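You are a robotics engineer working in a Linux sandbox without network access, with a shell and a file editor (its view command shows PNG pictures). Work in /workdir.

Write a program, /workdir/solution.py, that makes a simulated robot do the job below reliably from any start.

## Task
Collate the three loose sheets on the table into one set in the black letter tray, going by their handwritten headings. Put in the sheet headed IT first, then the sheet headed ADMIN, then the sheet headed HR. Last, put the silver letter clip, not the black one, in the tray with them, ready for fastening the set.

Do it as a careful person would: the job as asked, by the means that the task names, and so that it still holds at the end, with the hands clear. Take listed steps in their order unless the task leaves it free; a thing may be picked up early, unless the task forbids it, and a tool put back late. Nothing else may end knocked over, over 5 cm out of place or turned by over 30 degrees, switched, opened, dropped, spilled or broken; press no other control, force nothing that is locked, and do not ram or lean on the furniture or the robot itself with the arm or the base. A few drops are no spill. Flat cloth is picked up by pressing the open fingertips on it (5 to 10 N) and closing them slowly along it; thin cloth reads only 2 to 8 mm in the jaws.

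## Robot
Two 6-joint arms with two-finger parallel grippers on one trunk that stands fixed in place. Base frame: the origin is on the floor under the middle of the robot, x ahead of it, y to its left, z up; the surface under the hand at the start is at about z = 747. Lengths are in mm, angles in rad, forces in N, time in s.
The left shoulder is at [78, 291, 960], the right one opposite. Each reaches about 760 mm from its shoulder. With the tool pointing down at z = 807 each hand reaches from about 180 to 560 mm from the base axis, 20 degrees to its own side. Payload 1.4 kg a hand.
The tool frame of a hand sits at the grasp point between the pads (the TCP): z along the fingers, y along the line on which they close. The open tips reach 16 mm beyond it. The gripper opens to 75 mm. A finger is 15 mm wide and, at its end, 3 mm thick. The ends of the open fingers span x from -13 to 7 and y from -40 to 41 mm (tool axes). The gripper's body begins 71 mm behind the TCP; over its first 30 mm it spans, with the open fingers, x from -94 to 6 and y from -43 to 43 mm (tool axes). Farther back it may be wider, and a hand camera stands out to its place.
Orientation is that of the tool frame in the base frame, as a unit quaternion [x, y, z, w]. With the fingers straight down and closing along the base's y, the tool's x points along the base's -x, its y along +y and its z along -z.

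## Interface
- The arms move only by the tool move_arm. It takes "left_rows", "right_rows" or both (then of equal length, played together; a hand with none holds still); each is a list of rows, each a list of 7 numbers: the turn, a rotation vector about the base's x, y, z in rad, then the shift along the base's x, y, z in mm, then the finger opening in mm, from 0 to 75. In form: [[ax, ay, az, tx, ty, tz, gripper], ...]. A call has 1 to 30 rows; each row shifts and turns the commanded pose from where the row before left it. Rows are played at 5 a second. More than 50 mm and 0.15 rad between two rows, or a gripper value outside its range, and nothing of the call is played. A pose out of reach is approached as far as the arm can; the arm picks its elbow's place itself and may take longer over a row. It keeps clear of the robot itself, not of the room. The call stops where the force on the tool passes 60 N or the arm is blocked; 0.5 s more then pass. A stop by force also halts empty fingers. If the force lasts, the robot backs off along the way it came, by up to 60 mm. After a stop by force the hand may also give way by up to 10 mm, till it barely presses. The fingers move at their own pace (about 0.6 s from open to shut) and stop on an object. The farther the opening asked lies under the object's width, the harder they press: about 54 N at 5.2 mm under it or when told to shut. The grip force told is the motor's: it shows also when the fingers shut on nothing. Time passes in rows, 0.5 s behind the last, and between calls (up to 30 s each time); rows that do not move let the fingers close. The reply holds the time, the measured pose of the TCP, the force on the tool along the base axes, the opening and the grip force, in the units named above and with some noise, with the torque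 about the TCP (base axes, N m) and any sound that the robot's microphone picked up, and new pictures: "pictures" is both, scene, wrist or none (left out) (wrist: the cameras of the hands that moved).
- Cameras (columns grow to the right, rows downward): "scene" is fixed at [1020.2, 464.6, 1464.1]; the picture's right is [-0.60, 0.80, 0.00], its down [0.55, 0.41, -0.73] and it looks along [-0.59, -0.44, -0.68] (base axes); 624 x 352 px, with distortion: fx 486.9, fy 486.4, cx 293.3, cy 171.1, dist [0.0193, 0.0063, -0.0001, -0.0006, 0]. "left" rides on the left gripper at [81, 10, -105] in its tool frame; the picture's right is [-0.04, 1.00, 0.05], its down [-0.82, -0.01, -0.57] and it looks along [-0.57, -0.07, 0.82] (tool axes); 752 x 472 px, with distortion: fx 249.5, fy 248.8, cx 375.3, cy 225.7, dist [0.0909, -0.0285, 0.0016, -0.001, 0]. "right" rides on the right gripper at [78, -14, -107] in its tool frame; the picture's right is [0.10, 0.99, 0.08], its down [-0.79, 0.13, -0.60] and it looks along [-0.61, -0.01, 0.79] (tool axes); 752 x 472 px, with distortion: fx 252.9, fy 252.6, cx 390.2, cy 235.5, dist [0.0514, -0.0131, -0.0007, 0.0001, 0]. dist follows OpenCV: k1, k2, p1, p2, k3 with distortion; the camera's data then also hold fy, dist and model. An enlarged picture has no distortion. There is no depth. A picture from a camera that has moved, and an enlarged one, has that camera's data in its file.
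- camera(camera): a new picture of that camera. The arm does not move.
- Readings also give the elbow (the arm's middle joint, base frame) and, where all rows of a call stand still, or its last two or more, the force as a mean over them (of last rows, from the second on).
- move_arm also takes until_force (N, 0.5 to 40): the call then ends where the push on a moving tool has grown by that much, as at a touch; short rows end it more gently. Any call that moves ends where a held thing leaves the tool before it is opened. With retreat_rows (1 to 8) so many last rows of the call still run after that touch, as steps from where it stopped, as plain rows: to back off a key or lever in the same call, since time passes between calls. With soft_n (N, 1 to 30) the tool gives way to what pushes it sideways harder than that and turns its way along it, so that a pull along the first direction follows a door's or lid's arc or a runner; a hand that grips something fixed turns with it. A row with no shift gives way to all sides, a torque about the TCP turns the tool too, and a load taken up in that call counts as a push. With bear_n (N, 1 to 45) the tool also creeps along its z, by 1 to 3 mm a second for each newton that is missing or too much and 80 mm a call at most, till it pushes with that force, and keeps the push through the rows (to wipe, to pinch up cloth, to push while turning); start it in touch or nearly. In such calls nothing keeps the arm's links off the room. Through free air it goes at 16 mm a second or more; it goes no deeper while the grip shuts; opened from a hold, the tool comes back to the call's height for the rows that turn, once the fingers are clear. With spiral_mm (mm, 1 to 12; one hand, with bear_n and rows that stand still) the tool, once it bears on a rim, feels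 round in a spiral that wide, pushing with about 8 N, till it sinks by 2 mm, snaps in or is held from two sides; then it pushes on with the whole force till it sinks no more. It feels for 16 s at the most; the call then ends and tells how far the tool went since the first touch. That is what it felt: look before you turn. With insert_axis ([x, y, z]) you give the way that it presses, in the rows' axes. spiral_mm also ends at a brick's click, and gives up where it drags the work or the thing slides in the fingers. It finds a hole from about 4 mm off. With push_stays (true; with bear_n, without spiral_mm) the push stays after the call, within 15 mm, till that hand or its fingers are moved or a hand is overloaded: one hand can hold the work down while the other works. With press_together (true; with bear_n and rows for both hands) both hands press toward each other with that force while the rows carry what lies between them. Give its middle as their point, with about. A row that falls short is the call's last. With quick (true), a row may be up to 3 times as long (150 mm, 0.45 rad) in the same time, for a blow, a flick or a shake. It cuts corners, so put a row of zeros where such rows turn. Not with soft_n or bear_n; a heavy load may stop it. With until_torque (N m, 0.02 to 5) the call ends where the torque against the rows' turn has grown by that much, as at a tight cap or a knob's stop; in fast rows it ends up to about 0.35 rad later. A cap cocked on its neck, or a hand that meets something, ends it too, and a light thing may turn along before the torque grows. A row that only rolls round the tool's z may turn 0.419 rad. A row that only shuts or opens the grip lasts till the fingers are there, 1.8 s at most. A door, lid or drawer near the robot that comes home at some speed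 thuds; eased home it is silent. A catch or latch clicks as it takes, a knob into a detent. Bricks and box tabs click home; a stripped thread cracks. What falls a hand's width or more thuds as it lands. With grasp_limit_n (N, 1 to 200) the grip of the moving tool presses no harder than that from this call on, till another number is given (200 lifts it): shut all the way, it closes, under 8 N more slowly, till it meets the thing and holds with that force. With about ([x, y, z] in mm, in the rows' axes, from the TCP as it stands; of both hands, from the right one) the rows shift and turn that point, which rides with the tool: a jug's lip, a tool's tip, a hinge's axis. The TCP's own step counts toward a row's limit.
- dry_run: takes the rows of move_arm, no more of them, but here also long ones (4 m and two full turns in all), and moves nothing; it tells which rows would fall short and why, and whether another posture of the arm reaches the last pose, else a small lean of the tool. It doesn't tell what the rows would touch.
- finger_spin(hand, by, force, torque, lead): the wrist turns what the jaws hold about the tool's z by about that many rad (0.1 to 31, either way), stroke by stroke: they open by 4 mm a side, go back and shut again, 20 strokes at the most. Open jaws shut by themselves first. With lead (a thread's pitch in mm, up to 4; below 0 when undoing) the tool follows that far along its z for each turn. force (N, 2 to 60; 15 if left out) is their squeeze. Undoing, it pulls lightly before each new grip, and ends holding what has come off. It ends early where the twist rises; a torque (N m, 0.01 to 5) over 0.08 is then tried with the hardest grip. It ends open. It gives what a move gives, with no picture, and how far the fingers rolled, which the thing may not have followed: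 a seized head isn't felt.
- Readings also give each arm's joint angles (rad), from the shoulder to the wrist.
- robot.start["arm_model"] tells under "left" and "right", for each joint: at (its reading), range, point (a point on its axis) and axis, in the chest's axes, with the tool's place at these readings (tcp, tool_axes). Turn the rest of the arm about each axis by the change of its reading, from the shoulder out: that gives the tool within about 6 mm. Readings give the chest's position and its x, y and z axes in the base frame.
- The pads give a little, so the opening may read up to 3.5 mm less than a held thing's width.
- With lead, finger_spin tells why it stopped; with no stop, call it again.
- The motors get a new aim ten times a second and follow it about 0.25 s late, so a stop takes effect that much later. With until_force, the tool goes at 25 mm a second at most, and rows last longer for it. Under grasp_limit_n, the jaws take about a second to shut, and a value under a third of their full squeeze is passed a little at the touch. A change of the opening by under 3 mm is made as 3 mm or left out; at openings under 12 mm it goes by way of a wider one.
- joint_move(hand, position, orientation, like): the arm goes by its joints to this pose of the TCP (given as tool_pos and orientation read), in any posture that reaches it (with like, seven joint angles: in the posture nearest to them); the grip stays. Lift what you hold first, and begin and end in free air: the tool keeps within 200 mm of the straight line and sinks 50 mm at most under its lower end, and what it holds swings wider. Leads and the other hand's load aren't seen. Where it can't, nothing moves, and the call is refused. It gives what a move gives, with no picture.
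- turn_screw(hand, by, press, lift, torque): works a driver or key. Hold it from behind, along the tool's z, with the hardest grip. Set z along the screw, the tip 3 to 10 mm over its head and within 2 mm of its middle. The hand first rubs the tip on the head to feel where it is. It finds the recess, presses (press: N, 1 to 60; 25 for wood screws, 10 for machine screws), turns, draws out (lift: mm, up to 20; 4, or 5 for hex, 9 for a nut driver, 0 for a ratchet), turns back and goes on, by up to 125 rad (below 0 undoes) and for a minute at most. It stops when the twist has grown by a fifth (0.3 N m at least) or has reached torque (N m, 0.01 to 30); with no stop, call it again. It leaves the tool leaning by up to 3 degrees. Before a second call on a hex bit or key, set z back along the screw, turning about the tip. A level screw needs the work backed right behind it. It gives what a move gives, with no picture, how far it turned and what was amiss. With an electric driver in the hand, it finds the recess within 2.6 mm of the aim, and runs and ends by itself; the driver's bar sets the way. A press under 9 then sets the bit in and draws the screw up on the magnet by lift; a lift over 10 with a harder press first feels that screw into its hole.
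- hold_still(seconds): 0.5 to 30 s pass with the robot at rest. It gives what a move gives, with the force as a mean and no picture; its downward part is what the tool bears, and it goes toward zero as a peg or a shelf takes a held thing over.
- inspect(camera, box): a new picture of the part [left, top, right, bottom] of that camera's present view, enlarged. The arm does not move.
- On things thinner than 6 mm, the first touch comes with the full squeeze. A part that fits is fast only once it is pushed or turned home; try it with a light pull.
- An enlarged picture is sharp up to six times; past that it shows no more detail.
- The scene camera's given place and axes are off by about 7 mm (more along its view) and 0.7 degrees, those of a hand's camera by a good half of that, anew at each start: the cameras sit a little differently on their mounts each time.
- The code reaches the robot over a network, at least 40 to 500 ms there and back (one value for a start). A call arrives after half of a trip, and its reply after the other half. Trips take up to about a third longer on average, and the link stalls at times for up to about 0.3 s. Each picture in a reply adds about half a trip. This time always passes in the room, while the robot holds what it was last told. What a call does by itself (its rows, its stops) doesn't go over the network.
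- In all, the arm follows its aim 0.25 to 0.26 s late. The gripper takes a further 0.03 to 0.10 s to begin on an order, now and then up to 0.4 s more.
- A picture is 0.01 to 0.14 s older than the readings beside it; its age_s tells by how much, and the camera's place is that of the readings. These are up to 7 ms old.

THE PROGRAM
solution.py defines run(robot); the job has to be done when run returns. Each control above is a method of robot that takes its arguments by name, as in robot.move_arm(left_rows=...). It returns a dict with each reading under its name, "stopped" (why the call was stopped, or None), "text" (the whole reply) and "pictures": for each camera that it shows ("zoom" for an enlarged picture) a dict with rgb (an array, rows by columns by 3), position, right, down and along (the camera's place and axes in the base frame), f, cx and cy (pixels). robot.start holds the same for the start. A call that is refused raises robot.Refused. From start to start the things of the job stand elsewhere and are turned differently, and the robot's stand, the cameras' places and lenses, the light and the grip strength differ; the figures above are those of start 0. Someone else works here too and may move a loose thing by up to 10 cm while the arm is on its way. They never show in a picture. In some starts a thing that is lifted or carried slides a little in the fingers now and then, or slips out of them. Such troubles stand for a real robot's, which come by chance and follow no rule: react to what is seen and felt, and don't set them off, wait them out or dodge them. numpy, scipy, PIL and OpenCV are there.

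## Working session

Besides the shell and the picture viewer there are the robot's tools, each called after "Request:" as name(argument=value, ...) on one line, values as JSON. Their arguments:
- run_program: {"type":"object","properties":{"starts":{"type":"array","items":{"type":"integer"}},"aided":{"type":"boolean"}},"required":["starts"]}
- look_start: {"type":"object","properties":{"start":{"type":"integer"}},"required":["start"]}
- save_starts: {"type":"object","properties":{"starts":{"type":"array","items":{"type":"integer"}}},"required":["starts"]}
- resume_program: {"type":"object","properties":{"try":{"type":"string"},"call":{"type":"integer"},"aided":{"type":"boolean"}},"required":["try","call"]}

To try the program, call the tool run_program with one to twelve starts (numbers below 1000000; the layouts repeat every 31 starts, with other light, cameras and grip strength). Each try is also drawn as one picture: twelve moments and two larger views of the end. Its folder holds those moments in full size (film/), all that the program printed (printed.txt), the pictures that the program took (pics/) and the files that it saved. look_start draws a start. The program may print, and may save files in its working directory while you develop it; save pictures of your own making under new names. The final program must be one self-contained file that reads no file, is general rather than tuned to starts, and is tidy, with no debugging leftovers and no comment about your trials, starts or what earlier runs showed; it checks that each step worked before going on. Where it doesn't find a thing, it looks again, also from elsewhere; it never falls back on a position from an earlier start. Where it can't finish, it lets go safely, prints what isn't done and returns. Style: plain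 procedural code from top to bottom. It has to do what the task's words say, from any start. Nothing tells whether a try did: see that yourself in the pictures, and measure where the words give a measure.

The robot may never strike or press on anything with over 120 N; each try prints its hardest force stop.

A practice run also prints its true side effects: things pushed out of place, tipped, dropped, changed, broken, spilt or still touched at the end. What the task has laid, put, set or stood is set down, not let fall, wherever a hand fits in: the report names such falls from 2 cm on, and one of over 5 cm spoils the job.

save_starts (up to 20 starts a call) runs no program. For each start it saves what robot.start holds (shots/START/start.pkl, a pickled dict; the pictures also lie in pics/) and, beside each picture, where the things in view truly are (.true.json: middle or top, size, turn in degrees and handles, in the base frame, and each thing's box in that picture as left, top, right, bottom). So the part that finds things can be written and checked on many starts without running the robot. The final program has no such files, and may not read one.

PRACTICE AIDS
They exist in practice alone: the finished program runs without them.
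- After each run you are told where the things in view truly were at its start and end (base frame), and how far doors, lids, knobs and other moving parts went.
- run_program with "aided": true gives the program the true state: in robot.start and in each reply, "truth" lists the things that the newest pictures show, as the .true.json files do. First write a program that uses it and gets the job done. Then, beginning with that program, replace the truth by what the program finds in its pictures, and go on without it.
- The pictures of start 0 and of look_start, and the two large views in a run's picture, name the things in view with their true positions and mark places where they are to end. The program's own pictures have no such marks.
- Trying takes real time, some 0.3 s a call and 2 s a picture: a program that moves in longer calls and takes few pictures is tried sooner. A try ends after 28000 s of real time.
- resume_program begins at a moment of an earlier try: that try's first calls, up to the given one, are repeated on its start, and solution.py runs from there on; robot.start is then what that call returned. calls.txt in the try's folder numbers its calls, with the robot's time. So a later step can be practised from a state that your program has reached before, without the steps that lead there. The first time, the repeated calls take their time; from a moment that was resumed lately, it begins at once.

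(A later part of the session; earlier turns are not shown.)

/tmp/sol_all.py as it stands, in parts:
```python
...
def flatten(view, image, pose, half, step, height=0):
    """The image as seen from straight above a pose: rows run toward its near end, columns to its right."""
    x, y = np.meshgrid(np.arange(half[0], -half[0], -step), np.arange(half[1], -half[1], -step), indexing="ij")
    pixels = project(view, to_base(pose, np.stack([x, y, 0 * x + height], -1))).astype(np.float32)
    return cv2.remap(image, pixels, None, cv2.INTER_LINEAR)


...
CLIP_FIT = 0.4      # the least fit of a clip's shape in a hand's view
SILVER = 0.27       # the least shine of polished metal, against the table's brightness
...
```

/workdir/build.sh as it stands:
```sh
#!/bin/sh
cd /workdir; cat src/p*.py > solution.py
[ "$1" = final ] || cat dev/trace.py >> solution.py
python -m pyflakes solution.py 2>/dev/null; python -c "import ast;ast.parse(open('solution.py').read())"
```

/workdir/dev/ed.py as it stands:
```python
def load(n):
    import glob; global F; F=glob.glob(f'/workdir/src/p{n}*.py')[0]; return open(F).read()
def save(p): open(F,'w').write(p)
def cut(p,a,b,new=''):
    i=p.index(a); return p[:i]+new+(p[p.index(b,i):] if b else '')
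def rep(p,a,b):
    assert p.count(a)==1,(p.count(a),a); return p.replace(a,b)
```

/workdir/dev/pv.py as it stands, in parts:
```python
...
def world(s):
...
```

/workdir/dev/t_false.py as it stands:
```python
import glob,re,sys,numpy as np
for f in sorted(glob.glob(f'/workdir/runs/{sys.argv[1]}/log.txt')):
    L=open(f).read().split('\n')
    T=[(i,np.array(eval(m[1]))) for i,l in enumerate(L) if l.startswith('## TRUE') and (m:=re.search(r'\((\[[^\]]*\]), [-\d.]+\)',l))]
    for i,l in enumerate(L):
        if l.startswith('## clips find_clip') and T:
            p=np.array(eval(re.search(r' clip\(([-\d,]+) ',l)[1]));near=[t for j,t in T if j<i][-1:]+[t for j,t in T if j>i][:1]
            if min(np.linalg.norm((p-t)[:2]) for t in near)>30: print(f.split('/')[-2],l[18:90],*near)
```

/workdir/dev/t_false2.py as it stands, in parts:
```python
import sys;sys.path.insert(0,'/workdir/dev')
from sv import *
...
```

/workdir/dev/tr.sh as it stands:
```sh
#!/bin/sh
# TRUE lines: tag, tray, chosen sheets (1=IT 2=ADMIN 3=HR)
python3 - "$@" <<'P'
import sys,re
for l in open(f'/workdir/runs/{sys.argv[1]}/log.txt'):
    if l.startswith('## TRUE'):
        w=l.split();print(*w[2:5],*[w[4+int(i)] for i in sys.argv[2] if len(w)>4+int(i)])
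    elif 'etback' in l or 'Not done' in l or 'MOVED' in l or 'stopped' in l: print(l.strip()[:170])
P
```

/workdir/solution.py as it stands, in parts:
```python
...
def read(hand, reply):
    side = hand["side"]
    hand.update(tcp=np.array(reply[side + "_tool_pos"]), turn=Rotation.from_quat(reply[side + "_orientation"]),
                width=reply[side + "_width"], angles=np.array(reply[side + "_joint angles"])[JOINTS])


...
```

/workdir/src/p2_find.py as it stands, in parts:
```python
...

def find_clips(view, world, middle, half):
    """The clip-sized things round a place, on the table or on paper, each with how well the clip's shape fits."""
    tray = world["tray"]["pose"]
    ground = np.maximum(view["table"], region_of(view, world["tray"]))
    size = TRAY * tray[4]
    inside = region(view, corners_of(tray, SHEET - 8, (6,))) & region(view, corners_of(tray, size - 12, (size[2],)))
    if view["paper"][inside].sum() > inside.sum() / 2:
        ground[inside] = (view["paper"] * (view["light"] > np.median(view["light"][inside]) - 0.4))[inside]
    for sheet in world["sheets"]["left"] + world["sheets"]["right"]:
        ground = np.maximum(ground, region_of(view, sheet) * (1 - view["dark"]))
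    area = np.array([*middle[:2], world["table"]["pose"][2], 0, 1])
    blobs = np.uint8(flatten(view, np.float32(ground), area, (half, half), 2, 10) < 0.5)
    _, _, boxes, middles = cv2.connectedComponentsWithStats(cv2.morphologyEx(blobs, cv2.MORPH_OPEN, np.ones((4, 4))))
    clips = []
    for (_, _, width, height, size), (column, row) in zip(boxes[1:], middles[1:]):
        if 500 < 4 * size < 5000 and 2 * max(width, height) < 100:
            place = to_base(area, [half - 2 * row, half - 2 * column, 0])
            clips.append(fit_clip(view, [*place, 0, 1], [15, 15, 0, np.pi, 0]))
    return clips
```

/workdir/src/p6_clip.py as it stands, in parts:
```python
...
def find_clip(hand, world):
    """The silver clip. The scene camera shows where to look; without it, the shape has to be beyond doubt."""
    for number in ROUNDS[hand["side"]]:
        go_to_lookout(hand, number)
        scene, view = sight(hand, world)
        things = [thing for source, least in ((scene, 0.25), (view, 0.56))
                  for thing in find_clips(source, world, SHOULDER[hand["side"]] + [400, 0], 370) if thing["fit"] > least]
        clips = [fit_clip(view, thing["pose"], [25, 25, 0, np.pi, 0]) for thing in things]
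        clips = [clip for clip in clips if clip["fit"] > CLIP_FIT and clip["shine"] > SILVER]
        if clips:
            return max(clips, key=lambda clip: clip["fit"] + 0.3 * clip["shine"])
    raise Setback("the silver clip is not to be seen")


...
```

```bash
cd /workdir; export OMP_NUM_THREADS=1; cat > /tmp/e.py <<'E'
import sys;sys.path.insert(0,'/workdir/dev')
from ed import *
p=load(2)
p=rep(p,'''def find_clips(view, world, middle, half):
    """The clip-sized things round a place, on the table or on paper, each with how well the clip's shape fits."""
''','''def ground_of(view, world):
    """The mask of the table, the sheets and the tray, without what lies on them."""
''')
p=rep(p,'''    area = np.array([*middle[:2], world["table"]["pose"][2], 0, 1])
    blobs = np.uint8(flatten(view, np.float32(ground), area, (half, half), 2, 10) < 0.5)
''','''    return np.float32(ground)


def find_clips(view, world, middle, half):
    """The clip-sized things round a place, on the table or on paper, each with how well the clip's shape fits."""
    area = np.array([*middle[:2], world["table"]["pose"][2], 0, 1])
    blobs = np.uint8(flatten(view, ground_of(view, world), area, (half, half), 2, 10) < 0.5)
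''')
save(p)
p=load(6)
p=rep(p,'''        clips = [clip for clip in clips if clip["fit"] > CLIP_FIT and clip["shine"] > SILVER]
''','''        clips = [clip for clip in clips if clip["fit"] > CLIP_FIT and clip["shine"] > SILVER
                 and flatten(view, ground_of(view, world), clip["pose"], (20, 20), 2, 10).mean() < 0.88]
''')
save(p)
E
python /tmp/e.py; ./build.sh; for s in 337 354 164; do sh dev/tr.sh 039_start$s 2 | grep "take_at\|file_sheet" | sed -n 2,3p; grep "file_sheet/\(settle\|nudge\|move\).* r " runs/039_start$s/log.txt | head -9 | cut -c1-120; done
```

```text
take_at_edge [484,138,757] 52 [[-371,-176,10],[-333,-381,13],[-43,-325,1],[-83,-119,4]]1.0
file_sheet [486,135,757] 52 [[-166,102,6],[-169,-109,14],[127,-114,6],[131,96,12]]1.0
   117 file_sheet/move r [55,168,345] -> [ 567.  -116.5 1101. ] F [1,0,-3] w 1.6  
   118 file_sheet/move r [0,0,28] -> [ 566.4 -115.1 1133.2] F [-2,0,-4] w 1.6  
   120 file_sheet/move r [-85,234,-136] -> [480.6 120.5 997.5] F [4,4,0] w 1.6  
   121 file_sheet/move r [-86,-108,-196] -> [395.8  15.  815. ] F [0,0,2] w 1.6  
   122 file_sheet/settle/move r [19,20,-24] -> [414.5  32.9 789.4] F [-4,-2,5] w 1.6  
   123 file_sheet/settle/nudge r [0,2,1] -> [415.1  33.9 790. ] F [0,-2,0] w 1.6  
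   124 file_sheet/nudge r [0,0,6] -> [412.5  32.4 785.6] F [0,0,-3] w 19.5  
   125 file_sheet/nudge r [-26,-32,28] -> [389.3   3.5 817.3] F [4,3,-6] w 19.5  
   206 file_sheet/move r [115,155,330] -> [ 627.4 -132.4 1086.1] F [-4,0,-3] w 1.4  
take_at_edge [504,134,754] 46 [[-373,-179,7],[-332,-385,10],[-48,-334,0],[-83,-127,0]]1.0
file_sheet [504,134,754] 46 [[-153,101,12],[-155,-108,22],[139,-113,8],[142,96,17]]1.0
   128 file_sheet/move r [62,163,358] -> [ 542.1 -130.2 1112.7] F [-1,0,-2] w 1.5  
   129 file_sheet/move r [0,0,14] -> [ 541.6 -130.2 1128.9] F [-5,0,-4] w 1.5  
   131 file_sheet/move r [-39,269,-110] -> [ 501.   140.7 1015.2] F [5,5,0] w 1.5  
   132 file_sheet/move r [-103,-106,-207] -> [398.5  36.6 823.4] F [1,1,2] w 1.5  
   133 file_sheet/settle/move r [23,18,-22] -> [421.2  52.  802.7] F [-4,-3,4] w 1.5  
   134 file_sheet/settle/nudge r [0,2,-1] -> [421.7  53.6 801.3] F [-4,-4,3] w 1.5  
   135 file_sheet/nudge r [0,0,6] -> [420.   51.7 797.8] F [-1,0,-1] w 19.6  
   136 file_sheet/nudge r [-29,-30,28] -> [389.8  23.8 823.1] F [2,3,-4] w 19.6  
   203 file_sheet/move r [136,140,330] -> [ 600.3 -138.5 1079.2] F [-1,1,-2] w 1.5  
take_at_edge [489,100,754] 47 [[-353,-224,8],[-277,-418,11],[-1,-310,1],[-79,-115,6]]1.0
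file_sheet [494,97,754] 48 [[-143,103,16],[-146,-106,9],[151,-110,5],[153,100,10]]1.0
   164 file_sheet/move r [19,165,364] -> [ 537.3 -163.5 1121.7] F [-2,-1,-4] w 1.4  
   166 file_sheet/move r [-48,267,-104] -> [ 487.1  104.9 1017.4] F [6,4,-1] w 1.4  
   167 file_sheet/move r [-97,-108,-207] -> [391.4  -3.  822.9] F [-2,2,-2] w 1.4  
   168 file_sheet/settle/move r [21,21,-22] -> [413.9  14.8 803.1] F [-3,-2,0] w 1.4  
   169 file_sheet/settle/nudge r [-1,2,-1] -> [413.4  17.7 801.1] F [-2,-2,2] w 1.4  
   170 file_sheet/nudge r [0,0,6] -> [411.8  16.7 798.6] F [3,0,-4] w 19.4  
   171 file_sheet/nudge r [-28,-31,28] -> [383.3 -10.6 827.4] F [2,2,-5] w 19.4  
   245 file_sheet/move r [128,147,331] -> [ 629.1 -183.4 1090.8] F [-4,-1,-4] w 1.4  
   246 file_sheet/move r [0,0,42] -> [ 626.6 -183.5 1137.7] F [-10,0,-5] w 1.4  
```

```bash
cd /workdir; ./build.sh final; cp solution.py bak/final_a.py; wc -l solution.py; grep -n "truth\|open(\|pickle\|TODO\|print(" solution.py; awk 'length>125' solution.py | wc -l; python - <<'E'
import ast,re
s=open('/workdir/solution.py').read();t=ast.parse(s)
names=[n.name for n in t.body if isinstance(n,(ast.FunctionDef,ast.ClassDef))]+[x.id for n in t.body if isinstance(n,ast.Assign) for x in n.targets]
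print('unused',[n for n in names if len(re.findall(r'\b%s\b'%n,s))<2])
for f in ast.walk(t):
    if isinstance(f,ast.FunctionDef):
        used={n.id for n in ast.walk(f) if isinstance(n,ast.Name) and isinstance(n.ctx,ast.Load)}
        un=[a for a in [a.arg for a in f.args.args]+[n.id for n in ast.walk(f) if isinstance(n,ast.Name) and isinstance(n.ctx,ast.Store)] if a not in used and a!='_']
        if un: print(f.name,un)
E
```

```text
1181 solution.py
1123:        print("The clip has fallen into the tray where the fingers cannot take it again.")
1161:            print("Setback:", setback)
1172:        print(f"Nothing is done: {setback}.")
1177:        print(f"In the tray: {steps.pop(0)[0]}.")
1181:        print(f"Not done, not in the tray: {', '.join(step[0] for step in steps)}.")
1
unused []
clip_edges ['x', 'y']
```

Request:
run_program(starts=[1004,1005,1006,1007,1008,1009,1010,1011,1012,1013,1014,1015])

```text
start 1004: the program ran to its end; ended at 426 s after 260 calls; force stops 0; side effects: none; picture: runs/040_start1004/film.png
truly, at the start (base frame, mm): document middle [256.0, 269.0, 754.0], its own corners [[75.0, 288.0, 755.0], [178.0, 105.0, 756.0], [437.0, 250.0, 759.0], [334.0, 433.0, 760.0]], 100% lying open; tray top [464.0, 99.0, 758.0], turned -45.0 degrees; document middle [671.0, -75.0, 754.0], its own corners [[519.0, -174.0, 755.0], [714.0, -251.0, 754.0], [823.0, 25.0, 754.0], [628.0, 102.0, 760.0]], 100% lying open; document middle [726.0, -34.0, 754.0], its own corners [[560.0, -108.0, 754.0], [741.0, -215.0, 755.0], [892.0, 41.0, 757.0], [712.0, 147.0, 757.0]], 100% lying open; letter clip middle [442.0, 461.0, 761.0], turned 106.0 degrees; letter tray middle [464.0, 99.0, 789.0], turned -45.0 degrees; silver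 clip jaw middle [449.0, 463.0, 766.0], turned to -0.0 degrees (shut 0.0, open 30.0)
truly, at the end (base frame, mm): document middle [473.0, 78.0, 758.0], its own corners [[297.0, 33.0, 759.0], [457.0, -103.0, 758.0], [649.0, 124.0, 758.0], [489.0, 259.0, 760.0]], 100% lying open; tray top [478.0, 86.0, 758.0], turned -41.0 degrees; document middle [479.0, 85.0, 759.0], its own corners [[302.0, 44.0, 760.0], [458.0, -96.0, 759.0], [656.0, 125.0, 758.0], [499.0, 265.0, 760.0]], 100% lying open; document middle [479.0, 89.0, 759.0], its own corners [[302.0, 49.0, 760.0], [458.0, -92.0, 761.0], [657.0, 129.0, 761.0], [501.0, 269.0, 765.0]], 100% lying open; letter clip middle [442.0, 83.0, 767.0], turned 50.0 degrees; silver clip jaw middle [447.0, 78.0, 772.0], turned to -0.0 degrees (shut 0.0, open 30.0); letter tray middle [478.0, 86.0, 789.0], turned -41.0 degrees
truly, parts that move: silver clip jaw turns from 0 (shut) to 30 (open) degrees: -0 at the start, -0 to -0 on the way, -0 at the end; punch lever turns from 0 (shut) to 30 (open) degrees: -0 at the start, -0 to -0 on the way, -0 at the end; clear key slides from 0 (shut) to 2 (open) mm: -0 at the start, -0 to -0 on the way, -0 at the end; one key slides from 0 (shut) to 2 (open) mm: -0 at the start, -0 to -0 on the way, -0 at the end
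In the tray: the sheet headed IT.
In the tray: the sheet headed ADMIN.
In the tray: the sheet headed HR.
In the tray: the silver clip.

start 1005: the program ran to its end; ended at 507 s after 267 calls; force stops 0; side effects: none; picture: runs/040_start1005/film.png
truly, at the start (base frame, mm): document middle [290.0, 302.0, 754.0], its own corners [[109.0, 319.0, 756.0], [213.0, 137.0, 756.0], [471.0, 284.0, 754.0], [367.0, 466.0, 760.0]], 100% lying open; tray top [504.0, 134.0, 758.0], turned -44.0 degrees; document middle [711.0, -40.0, 755.0], its own corners [[557.0, -137.0, 755.0], [751.0, -218.0, 754.0], [866.0, 56.0, 755.0], [672.0, 137.0, 754.0]], 100% lying open; document middle [767.0, 3.0, 754.0], its own corners [[602.0, -72.0, 754.0], [783.0, -178.0, 756.0], [933.0, 79.0, 757.0], [752.0, 184.0, 758.0]], 100% lying open; letter clip middle [536.0, 541.0, 762.0], turned 164.0 degrees; letter tray middle [504.0, 134.0, 784.0], turned -44.0 degrees; silver clip jaw middle [538.0, 548.0, 767.0], turned to -0.0 degrees (shut 0.0, open 30.0)
truly, at the end (base frame, mm): document middle [508.0, 138.0, 758.0], its own corners [[329.0, 106.0, 759.0], [478.0, -41.0, 760.0], [687.0, 170.0, 758.0], [537.0, 318.0, 761.0]], 100% lying open; tray top [504.0, 134.0, 758.0], turned -44.0 degrees; document middle [506.0, 128.0, 758.0], its own corners [[328.0, 95.0, 760.0], [477.0, -51.0, 764.0], [685.0, 160.0, 758.0], [535.0, 307.0, 760.0]], 100% lying open; document middle [508.0, 134.0, 759.0], its own corners [[329.0, 102.0, 760.0], [479.0, -45.0, 763.0], [687.0, 166.0, 761.0], [537.0, 313.0, 763.0]], 100% lying open; letter clip middle [472.0, 123.0, 766.0], turned 115.0 degrees; silver clip jaw middle [478.0, 126.0, 771.0], turned to -0.0 degrees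 (shut 0.0, open 30.0); letter tray middle [504.0, 134.0, 784.0], turned -44.0 degrees
truly, parts that move: silver clip jaw turns from 0 (shut) to 30 (open) degrees: -0 at the start, -0 to -0 on the way, -0 at the end; punch lever turns from 0 (shut) to 30 (open) degrees: -0 at the start, -0 to -0 on the way, -0 at the end; clear key slides from 0 (shut) to 2 (open) mm: -0 at the start, -0 to -0 on the way, -0 at the end
In the tray: the sheet headed IT.
In the tray: the sheet headed ADMIN.
In the tray: the sheet headed HR.
In the tray: the silver clip.

start 1006: the program ran to its end; ended at 438 s after 273 calls; force stops 0; side effects: none; picture: runs/040_start1006/film.png
truly, at the start (base frame, mm): document middle [297.0, 263.0, 754.0], its own corners [[117.0, 291.0, 755.0], [210.0, 103.0, 756.0], [476.0, 235.0, 758.0], [383.0, 423.0, 759.0]], 100% lying open; tray top [501.0, 84.0, 758.0], turned -48.0 degrees; document middle [693.0, -102.0, 754.0], its own corners [[531.0, -186.0, 755.0], [718.0, -282.0, 753.0], [854.0, -17.0, 754.0], [667.0, 77.0, 767.0]], 100% lying open; document middle [756.0, -63.0, 754.0], its own corners [[587.0, -128.0, 754.0], [761.0, -244.0, 755.0], [926.0, 3.0, 757.0], [751.0, 119.0, 757.0]], 100% lying open; letter clip middle [549.0, 386.0, 761.0], turned -179.0 degrees; letter tray middle [501.0, 84.0, 788.0], turned -48.0 degrees; silver clip jaw middle [549.0, 393.0, 766.0], turned to -0.0 degrees (shut 0.0, open 30.0)
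truly, at the end (base frame, mm): document middle [491.0, 78.0, 758.0], its own corners [[309.0, 63.0, 759.0], [444.0, -98.0, 759.0], [672.0, 93.0, 758.0], [537.0, 253.0, 760.0]], 100% lying open; tray top [499.0, 80.0, 758.0], turned -49.0 degrees; document middle [498.0, 84.0, 758.0], its own corners [[317.0, 66.0, 759.0], [455.0, -92.0, 759.0], [679.0, 102.0, 758.0], [542.0, 260.0, 760.0]], 100% lying open; document middle [509.0, 77.0, 759.0], its own corners [[328.0, 62.0, 761.0], [464.0, -99.0, 762.0], [690.0, 93.0, 760.0], [555.0, 253.0, 762.0]], 100% lying open; letter clip middle [460.0, 74.0, 766.0], turned 141.0 degrees; silver clip jaw middle [465.0, 79.0, 771.0], turned to -0.0 degrees (shut 0.0, open 30.0); letter tray middle [499.0, 80.0, 788.0], turned -49.0 degrees
truly, parts that move: silver clip jaw turns from 0 (shut) to 30 (open) degrees: -0 at the start, -0 to -0 on the way, -0 at the end; clear key slides from 0 (shut) to 2 (open) mm: -0 at the start, -0 to -0 on the way, -0 at the end; one key slides from 0 (shut) to 2 (open) mm: -0 at the start, -0 to -0 on the way, -0 at the end; zero key slides from 0 (shut) to 2 (open) mm: -0 at the start, -0 to -0 on the way, -0 at the end; black clip jaw turns from 0 (shut) to 30 (open) degrees: -0 at the start, -0 to -0 on the way, -0 at the end; four key slides from 0 (shut) to 2 (open) mm: -0 at the start, -0 to -0 on the way, -0 at the end
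In the tray: the sheet headed IT.
In the tray: the sheet headed ADMIN.
In the tray: the sheet headed HR.
In the tray: the silver clip.

start 1007: the program ran to its end; ended at 551 s after 289 calls; force stops 0; side effects: none; picture: runs/040_start1007/film.png
truly, at the start (base frame, mm): document middle [287.0, 274.0, 741.0], its own corners [[105.0, 281.0, 742.0], [219.0, 105.0, 742.0], [468.0, 267.0, 745.0], [354.0, 443.0, 746.0]], 100% lying open; tray top [509.0, 122.0, 744.0], turned -41.0 degrees; document middle [728.0, -41.0, 741.0], its own corners [[582.0, -148.0, 742.0], [781.0, -215.0, 740.0], [875.0, 67.0, 741.0], [676.0, 133.0, 746.0]], 100% lying open; document middle [780.0, 9.0, 740.0], its own corners [[620.0, -77.0, 740.0], [808.0, -171.0, 742.0], [940.0, 95.0, 743.0], [753.0, 188.0, 744.0]], 100% lying open; letter clip middle [554.0, 477.0, 748.0], turned 35.0 degrees; letter tray middle [509.0, 122.0, 774.0], turned -41.0 degrees; silver clip jaw middle [558.0, 471.0, 753.0], turned to -0.0 degrees (shut 0.0, open 30.0)
truly, at the end (base frame, mm): document middle [503.0, 134.0, 745.0], its own corners [[325.0, 94.0, 746.0], [481.0, -47.0, 744.0], [680.0, 174.0, 744.0], [524.0, 314.0, 748.0]], 100% lying open; tray top [506.0, 124.0, 744.0], turned -42.0 degrees; document middle [517.0, 138.0, 746.0], its own corners [[339.0, 98.0, 746.0], [495.0, -43.0, 745.0], [694.0, 178.0, 745.0], [540.0, 312.0, 761.0]], 100% lying open; document middle [517.0, 127.0, 746.0], its own corners [[338.0, 94.0, 746.0], [488.0, -53.0, 747.0], [696.0, 159.0, 747.0], [546.0, 306.0, 752.0]], 100% lying open; letter clip middle [639.0, 480.0, 748.0], turned 18.0 degrees; letter tray middle [506.0, 124.0, 774.0], turned -42.0 degrees; silver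 clip jaw middle [641.0, 473.0, 753.0], turned to -0.0 degrees (shut 0.0, open 30.0)
truly, parts that move: silver clip jaw turns from 0 (shut) to 30 (open) degrees: -0 at the start, -0 to -0 on the way, -0 at the end; punch lever turns from 0 (shut) to 30 (open) degrees: -0 at the start, -0 to -0 on the way, -0 at the end; clear key slides from 0 (shut) to 2 (open) mm: -0 at the start, -0 to -0 on the way, -0 at the end
In the tray: the sheet headed IT.
In the tray: the sheet headed ADMIN.
In the tray: the sheet headed HR.
Setback: the clip is no longer where it was seen
Setback: the silver clip is not to be seen
Setback: the silver clip is not to be seen
Setback: the silver clip is not to be seen
Not done, not in the tray: the silver clip.

start 1008: the program ran to its end; ended at 499 s after 274 calls; force stops 0; side effects: none; picture: runs/040_start1008/film.png
truly, at the start (base frame, mm): document middle [261.0, 286.0, 751.0], its own corners [[79.0, 284.0, 752.0], [201.0, 114.0, 753.0], [442.0, 287.0, 750.0], [320.0, 457.0, 756.0]], 100% lying open; tray top [491.0, 141.0, 754.0], turned -38.0 degrees; document middle [715.0, -11.0, 751.0], its own corners [[572.0, -124.0, 752.0], [773.0, -183.0, 750.0], [858.0, 102.0, 751.0], [656.0, 161.0, 754.0]], 100% lying open; document middle [766.0, 38.0, 751.0], its own corners [[609.0, -54.0, 750.0], [800.0, -140.0, 752.0], [923.0, 130.0, 753.0], [732.0, 217.0, 754.0]], 100% lying open; letter clip middle [435.0, 444.0, 758.0], turned 71.0 degrees; silver clip jaw middle [442.0, 442.0, 763.0], turned to -0.0 degrees (shut 0.0, open 30.0); letter tray middle [491.0, 141.0, 782.0], turned -38.0 degrees
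truly, at the end (base frame, mm): document middle [492.0, 142.0, 754.0], its own corners [[322.0, 79.0, 756.0], [495.0, -40.0, 754.0], [663.0, 205.0, 754.0], [489.0, 324.0, 758.0]], 100% lying open; tray top [493.0, 144.0, 754.0], turned -38.0 degrees; document middle [495.0, 149.0, 755.0], its own corners [[322.0, 95.0, 756.0], [489.0, -33.0, 755.0], [669.0, 203.0, 755.0], [501.0, 331.0, 757.0]], 100% lying open; document middle [503.0, 145.0, 755.0], its own corners [[331.0, 86.0, 756.0], [501.0, -37.0, 757.0], [675.0, 204.0, 758.0], [505.0, 327.0, 759.0]], 100% lying open; letter clip middle [442.0, 128.0, 763.0], turned 24.0 degrees; silver clip jaw middle [445.0, 122.0, 768.0], turned to -0.0 degrees (shut 0.0, open 30.0); letter tray middle [493.0, 144.0, 782.0], turned -38.0 degrees
truly, parts that move: silver clip jaw turns from 0 (shut) to 30 (open) degrees: -0 at the start, -0 to -0 on the way, -0 at the end; punch lever turns from 0 (shut) to 30 (open) degrees: -0 at the start, -0 to -0 on the way, -0 at the end
In the tray: the sheet headed IT.
In the tray: the sheet headed ADMIN.
In the tray: the sheet headed HR.
In the tray: the silver clip.

start 1009: the program ran to its end; ended at 436 s after 242 calls; force stops 0; side effects: none; picture: runs/040_start1009/film.png
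truly, at the start (base frame, mm): document middle [279.0, 274.0, 756.0], its own corners [[97.0, 277.0, 757.0], [216.0, 104.0, 758.0], [461.0, 271.0, 755.0], [343.0, 445.0, 761.0]], 100% lying open; tray top [506.0, 125.0, 759.0], turned -40.0 degrees; document middle [727.0, -33.0, 756.0], its own corners [[581.0, -142.0, 757.0], [781.0, -207.0, 755.0], [872.0, 76.0, 756.0], [673.0, 140.0, 755.0]], 100% lying open; document middle [779.0, 15.0, 755.0], its own corners [[620.0, -73.0, 755.0], [809.0, -165.0, 757.0], [938.0, 103.0, 758.0], [749.0, 194.0, 759.0]], 100% lying open; letter clip middle [450.0, 491.0, 763.0], turned 170.0 degrees; letter tray middle [506.0, 125.0, 785.0], turned -40.0 degrees; silver clip jaw middle [452.0, 498.0, 768.0], turned to -0.0 degrees (shut 0.0, open 30.0)
truly, at the end (base frame, mm): document middle [504.0, 134.0, 759.0], its own corners [[328.0, 87.0, 760.0], [489.0, -47.0, 760.0], [679.0, 180.0, 759.0], [519.0, 313.0, 773.0]], 100% lying open; tray top [506.0, 125.0, 759.0], turned -40.0 degrees; document middle [505.0, 122.0, 760.0], its own corners [[329.0, 78.0, 761.0], [488.0, -59.0, 759.0], [681.0, 167.0, 759.0], [521.0, 303.0, 768.0]], 100% lying open; document middle [508.0, 130.0, 763.0], its own corners [[334.0, 84.0, 777.0], [496.0, -48.0, 782.0], [683.0, 177.0, 762.0], [521.0, 310.0, 772.0]], 100% lying open; letter clip middle [459.0, 102.0, 768.0], turned 119.0 degrees; silver clip jaw middle [466.0, 106.0, 773.0], turned to -0.0 degrees (shut 0.0, open 30.0); letter tray middle [506.0, 125.0, 785.0], turned -40.0 degrees
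truly, parts that move: silver clip jaw turns from 0 (shut) to 30 (open) degrees: -0 at the start, -0 to -0 on the way, -0 at the end; punch lever turns from 0 (shut) to 30 (open) degrees: -0 at the start, -0 to -0 on the way, -0 at the end; clear key slides from 0 (shut) to 2 (open) mm: -0 at the start, -0 to -0 on the way, -0 at the end
In the tray: the sheet headed IT.
In the tray: the sheet headed ADMIN.
In the tray: the sheet headed HR.
In the tray: the silver clip.

start 1010: the program ran to its end; ended at 459 s after 270 calls; force stops 0; side effects: none; picture: runs/040_start1010/film.png
truly, at the start (base frame, mm): document middle [297.0, 246.0, 743.0], its own corners [[115.0, 262.0, 745.0], [221.0, 81.0, 745.0], [478.0, 230.0, 743.0], [372.0, 411.0, 749.0]], 100% lying open; tray top [512.0, 80.0, 747.0], turned -44.0 degrees; document middle [718.0, -90.0, 744.0], its own corners [[565.0, -188.0, 744.0], [759.0, -267.0, 743.0], [872.0, 7.0, 744.0], [678.0, 87.0, 747.0]], 100% lying open; document middle [776.0, -49.0, 743.0], its own corners [[611.0, -126.0, 743.0], [792.0, -230.0, 745.0], [941.0, 27.0, 746.0], [759.0, 132.0, 746.0]], 100% lying open; letter clip middle [485.0, 375.0, 751.0], turned -47.0 degrees; silver clip jaw middle [480.0, 370.0, 756.0], turned to -0.0 degrees (shut 0.0, open 30.0); letter tray middle [512.0, 80.0, 774.0], turned -44.0 degrees
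truly, at the end (base frame, mm): document middle [513.0, 77.0, 747.0], its own corners [[336.0, 38.0, 748.0], [491.0, -103.0, 747.0], [691.0, 116.0, 747.0], [536.0, 257.0, 749.0]], 100% lying open; tray top [512.0, 80.0, 747.0], turned -44.0 degrees; document middle [516.0, 71.0, 747.0], its own corners [[337.0, 35.0, 748.0], [490.0, -109.0, 747.0], [694.0, 106.0, 747.0], [542.0, 251.0, 749.0]], 100% lying open; document middle [517.0, 78.0, 748.0], its own corners [[340.0, 37.0, 749.0], [496.0, -103.0, 749.0], [694.0, 118.0, 750.0], [538.0, 258.0, 752.0]], 100% lying open; letter clip middle [483.0, 71.0, 755.0], turned -90.0 degrees; silver clip jaw middle [476.0, 71.0, 760.0], turned to -0.0 degrees (shut 0.0, open 30.0); letter tray middle [512.0, 80.0, 774.0], turned -44.0 degrees
truly, parts that move: silver clip jaw turns from 0 (shut) to 30 (open) degrees: -0 at the start, -0 to -0 on the way, -0 at the end; punch lever turns from 0 (shut) to 30 (open) degrees: -0 at the start, -0 to -0 on the way, -0 at the end; clear key slides from 0 (shut) to 2 (open) mm: -0 at the start, -0 to -0 on the way, -0 at the end; one key slides from 0 (shut) to 2 (open) mm: -0 at the start, -0 to -0 on the way, -0 at the end; four key slides from 0 (shut) to 2 (open) mm: -0 at the start, -0 to -0 on the way, -0 at the end
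In the tray: the sheet headed IT.
In the tray: the sheet headed ADMIN.
In the tray: the sheet headed HR.
Setback: the clip is no longer where it was seen
In the tray: the silver clip.

start 1011: the program ran to its end; ended at 577 s after 283 calls; force stops 0; side effects: none; picture: runs/040_start1011/film.png
truly, at the start (base frame, mm): document middle [328.0, 214.0, 752.0], its own corners [[150.0, 250.0, 753.0], [235.0, 58.0, 754.0], [506.0, 178.0, 756.0], [421.0, 370.0, 758.0]], 100% lying open; tray top [524.0, 28.0, 756.0], turned -50.0 degrees; document middle [710.0, -160.0, 753.0], its own corners [[546.0, -237.0, 753.0], [728.0, -341.0, 752.0], [875.0, -83.0, 752.0], [693.0, 18.0, 767.0]], 100% lying open; document middle [774.0, -128.0, 752.0], its own corners [[602.0, -187.0, 752.0], [772.0, -309.0, 754.0], [946.0, -69.0, 755.0], [775.0, 54.0, 755.0]], 100% lying open; letter clip middle [637.0, 373.0, 759.0], turned 162.0 degrees; letter tray middle [524.0, 28.0, 786.0], turned -50.0 degrees
truly, at the end (base frame, mm): document middle [525.0, 14.0, 756.0], its own corners [[344.0, -1.0, 757.0], [479.0, -162.0, 756.0], [707.0, 28.0, 756.0], [572.0, 189.0, 758.0]], 100% lying open; tray top [528.0, 11.0, 756.0], turned -48.0 degrees; document middle [530.0, 24.0, 757.0], its own corners [[349.0, 6.0, 758.0], [486.0, -153.0, 757.0], [711.0, 42.0, 756.0], [574.0, 199.0, 766.0]], 100% lying open; document middle [527.0, 19.0, 757.0], its own corners [[346.0, 1.0, 758.0], [483.0, -157.0, 759.0], [707.0, 38.0, 759.0], [570.0, 195.0, 765.0]], 100% lying open; letter clip middle [485.0, 17.0, 765.0], turned 123.0 degrees
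truly, parts that move: silver clip jaw turns from 0 (shut) to 30 (open) degrees: -0 at the start, -0 to -0 on the way, -0 at the end; punch lever turns from 0 (shut) to 30 (open) degrees: -0 at the start, -0 to -0 on the way, -0 at the end; clear key slides from 0 (shut) to 2 (open) mm: -0 at the start, -0 to -0 on the way, -0 at the end; one key slides from 0 (shut) to 2 (open) mm: -0 at the start, -0 to -0 on the way, -0 at the end; zero key slides from 0 (shut) to 2 (open) mm: -0 at the start, -0 to -0 on the way, -0 at the end
In the tray: the sheet headed IT.
In the tray: the sheet headed ADMIN.
In the tray: the sheet headed HR.
In the tray: the silver clip.

start 1012: the program ran to its end; ended at 485 s after 254 calls; force stops 0; side effects: none; picture: runs/040_start1012/film.png
truly, at the start (base frame, mm): document middle [247.0, 276.0, 747.0], its own corners [[66.0, 284.0, 749.0], [179.0, 107.0, 749.0], [429.0, 267.0, 747.0], [316.0, 444.0, 753.0]], 100% lying open; tray top [469.0, 118.0, 751.0], turned -42.0 degrees; document middle [684.0, -46.0, 748.0], its own corners [[535.0, -150.0, 748.0], [733.0, -221.0, 747.0], [833.0, 59.0, 748.0], [635.0, 129.0, 751.0]], 100% lying open; document middle [738.0, -1.0, 747.0], its own corners [[576.0, -83.0, 747.0], [762.0, -181.0, 749.0], [900.0, 82.0, 750.0], [714.0, 179.0, 751.0]], 100% lying open; letter clip middle [530.0, 378.0, 755.0], turned 46.0 degrees; letter tray middle [469.0, 118.0, 780.0], turned -42.0 degrees; silver clip jaw middle [535.0, 373.0, 760.0], turned to -0.0 degrees (shut 0.0, open 30.0)
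truly, at the end (base frame, mm): document middle [480.0, 129.0, 751.0], its own corners [[302.0, 91.0, 752.0], [457.0, -51.0, 751.0], [657.0, 168.0, 751.0], [503.0, 309.0, 759.0]], 100% lying open; tray top [471.0, 115.0, 751.0], turned -41.0 degrees; document middle [457.0, 99.0, 752.0], its own corners [[280.0, 57.0, 753.0], [438.0, -82.0, 751.0], [634.0, 141.0, 752.0], [476.0, 279.0, 756.0]], 100% lying open; document middle [466.0, 109.0, 752.0], its own corners [[288.0, 70.0, 753.0], [443.0, -71.0, 754.0], [643.0, 148.0, 755.0], [488.0, 289.0, 758.0]], 100% lying open; letter clip middle [428.0, 110.0, 760.0], turned 7.0 degrees; silver clip jaw middle [429.0, 103.0, 765.0], turned to -0.0 degrees (shut 0.0, open 30.0); letter tray middle [471.0, 115.0, 780.0], turned -41.0 degrees
truly, parts that move: silver clip jaw turns from 0 (shut) to 30 (open) degrees: -0 at the start, -0 to 0.7 on the way, -0 at the end; punch lever turns from 0 (shut) to 30 (open) degrees: -0 at the start, -0 to -0 on the way, -0 at the end; clear key slides from 0 (shut) to 2 (open) mm: -0 at the start, -0 to -0 on the way, -0 at the end; one key slides from 0 (shut) to 2 (open) mm: -0 at the start, -0 to -0 on the way, -0 at the end; zero key slides from 0 (shut) to 2 (open) mm: -0 at the start, -0 to -0 on the way, -0 at the end
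In the tray: the sheet headed IT.
In the tray: the sheet headed ADMIN.
In the tray: the sheet headed HR.
In the tray: the silver clip.

start 1013: the program ran to its end; ended at 508 s after 325 calls; force stops 0; side effects: none; picture: runs/040_start1013/film.png
truly, at the start (base frame, mm): document middle [258.0, 316.0, 758.0], its own corners [[76.0, 323.0, 759.0], [191.0, 147.0, 760.0], [440.0, 310.0, 762.0], [325.0, 485.0, 763.0]], 100% lying open; tray top [482.0, 164.0, 761.0], turned -41.0 degrees; document middle [699.0, 9.0, 758.0], its own corners [[551.0, -97.0, 759.0], [749.0, -166.0, 757.0], [847.0, 115.0, 758.0], [650.0, 181.0, 774.0]], 100% lying open; document middle [753.0, 50.0, 758.0], its own corners [[593.0, -36.0, 758.0], [781.0, -130.0, 759.0], [913.0, 136.0, 761.0], [726.0, 229.0, 761.0]], 100% lying open; letter clip middle [367.0, 502.0, 765.0], turned 56.0 degrees; letter tray middle [482.0, 164.0, 791.0], turned -41.0 degrees; silver clip jaw middle [373.0, 498.0, 770.0], turned to -0.0 degrees (shut 0.0, open 30.0)
truly, at the end (base frame, mm): document middle [480.0, 160.0, 762.0], its own corners [[303.0, 117.0, 764.0], [462.0, -21.0, 764.0], [657.0, 203.0, 762.0], [498.0, 340.0, 767.0]], 100% lying open; tray top [483.0, 163.0, 762.0], turned -40.0 degrees; document middle [486.0, 155.0, 764.0], its own corners [[309.0, 115.0, 772.0], [465.0, -25.0, 769.0], [663.0, 195.0, 762.0], [507.0, 335.0, 766.0]], 100% lying open; document middle [488.0, 167.0, 765.0], its own corners [[312.0, 123.0, 771.0], [471.0, -13.0, 775.0], [664.0, 212.0, 765.0], [505.0, 348.0, 770.0]], 100% lying open; letter clip middle [443.0, 153.0, 770.0], turned 1.0 degrees; silver clip jaw middle [443.0, 145.0, 775.0], turned to -0.0 degrees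 (shut 0.0, open 30.0); letter tray middle [483.0, 163.0, 791.0], turned -40.0 degrees
truly, parts that move: silver clip jaw turns from 0 (shut) to 30 (open) degrees: -0 at the start, -0 to -0 on the way, -0 at the end; punch lever turns from 0 (shut) to 30 (open) degrees: -0 at the start, -0 to -0 on the way, -0 at the end
In the tray: the sheet headed IT.
In the tray: the sheet headed ADMIN.
In the tray: the sheet headed HR.
In the tray: the silver clip.

start 1014: the program ran to its end; ended at 460 s after 273 calls; force stops 0; side effects: none; picture: runs/040_start1014/film.png
truly, at the start (base frame, mm): document middle [290.0, 239.0, 759.0], its own corners [[108.0, 246.0, 760.0], [223.0, 70.0, 761.0], [471.0, 232.0, 763.0], [357.0, 407.0, 765.0]], 100% lying open; tray top [515.0, 84.0, 763.0], turned -41.0 degrees; document middle [734.0, -74.0, 760.0], its own corners [[589.0, -184.0, 760.0], [790.0, -247.0, 759.0], [879.0, 36.0, 759.0], [679.0, 99.0, 765.0]], 100% lying open; document middle [786.0, -31.0, 759.0], its own corners [[625.0, -116.0, 759.0], [813.0, -211.0, 760.0], [947.0, 54.0, 762.0], [759.0, 149.0, 762.0]], 100% lying open; letter clip middle [475.0, 396.0, 766.0], turned -124.0 degrees; silver clip jaw middle [469.0, 401.0, 771.0], turned to -0.0 degrees (shut 0.0, open 30.0); letter tray middle [515.0, 84.0, 793.0], turned -41.0 degrees
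truly, at the end (base frame, mm): document middle [508.0, 86.0, 763.0], its own corners [[329.0, 53.0, 764.0], [479.0, -94.0, 763.0], [687.0, 118.0, 763.0], [537.0, 265.0, 768.0]], 100% lying open; tray top [515.0, 84.0, 763.0], turned -41.0 degrees; document middle [509.0, 83.0, 764.0], its own corners [[330.0, 54.0, 764.0], [477.0, -95.0, 763.0], [689.0, 113.0, 763.0], [541.0, 262.0, 768.0]], 100% lying open; document middle [514.0, 80.0, 765.0], its own corners [[337.0, 39.0, 767.0], [494.0, -100.0, 767.0], [691.0, 122.0, 766.0], [534.0, 261.0, 771.0]], 100% lying open; letter clip middle [470.0, 66.0, 772.0], turned -170.0 degrees; silver clip jaw middle [469.0, 73.0, 777.0], turned to -0.0 degrees (shut 0.0, open 30.0); letter tray middle [515.0, 84.0, 793.0], turned -41.0 degrees
truly, parts that move: silver clip jaw turns from 0 (shut) to 30 (open) degrees: -0 at the start, -0 to -0 on the way, -0 at the end; punch lever turns from 0 (shut) to 30 (open) degrees: -0 at the start, -0 to -0 on the way, -0 at the end; clear key slides from 0 (shut) to 2 (open) mm: -0 at the start, -0 to -0 on the way, -0 at the end
In the tray: the sheet headed IT.
In the tray: the sheet headed ADMIN.
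In the tray: the sheet headed HR.
In the tray: the silver clip.

start 1015: the program ran to its end; ended at 460 s after 278 calls; force stops 0; side effects: none; picture: runs/040_start1015/film.png
truly, at the start (base frame, mm): document middle [282.0, 265.0, 744.0], its own corners [[100.0, 271.0, 745.0], [216.0, 96.0, 746.0], [463.0, 260.0, 744.0], [347.0, 435.0, 749.0]], 100% lying open; tray top [507.0, 113.0, 747.0], turned -41.0 degrees; document middle [727.0, -42.0, 744.0], its own corners [[583.0, -153.0, 745.0], [783.0, -215.0, 744.0], [871.0, 69.0, 744.0], [671.0, 130.0, 748.0]], 100% lying open; document middle [778.0, 0.0, 744.0], its own corners [[618.0, -86.0, 744.0], [806.0, -180.0, 745.0], [938.0, 86.0, 747.0], [750.0, 179.0, 747.0]], 100% lying open; letter clip middle [561.0, 405.0, 751.0], turned 116.0 degrees; letter tray middle [507.0, 113.0, 776.0], turned -41.0 degrees; silver clip jaw middle [567.0, 408.0, 756.0], turned to -0.0 degrees (shut 0.0, open 30.0)
truly, at the end (base frame, mm): document middle [506.0, 123.0, 748.0], its own corners [[328.0, 82.0, 749.0], [485.0, -58.0, 748.0], [683.0, 164.0, 748.0], [526.0, 304.0, 748.0]], 100% lying open; tray top [508.0, 112.0, 747.0], turned -41.0 degrees; document middle [511.0, 103.0, 748.0], its own corners [[334.0, 60.0, 749.0], [492.0, -78.0, 748.0], [688.0, 145.0, 748.0], [530.0, 283.0, 748.0]], 100% lying open; document middle [517.0, 110.0, 749.0], its own corners [[340.0, 70.0, 750.0], [497.0, -70.0, 750.0], [695.0, 151.0, 750.0], [538.0, 290.0, 759.0]], 100% lying open; letter clip middle [468.0, 103.0, 756.0], turned 75.0 degrees; silver clip jaw middle [475.0, 101.0, 761.0], turned to -0.0 degrees (shut 0.0, open 30.0); letter tray middle [508.0, 112.0, 776.0], turned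 -41.0 degrees
truly, parts that move: silver clip jaw turns from 0 (shut) to 30 (open) degrees: -0 at the start, -0 to -0 on the way, -0 at the end
In the tray: the sheet headed IT.
In the tray: the sheet headed ADMIN.
In the tray: the sheet headed HR.
In the tray: the silver clip.
```

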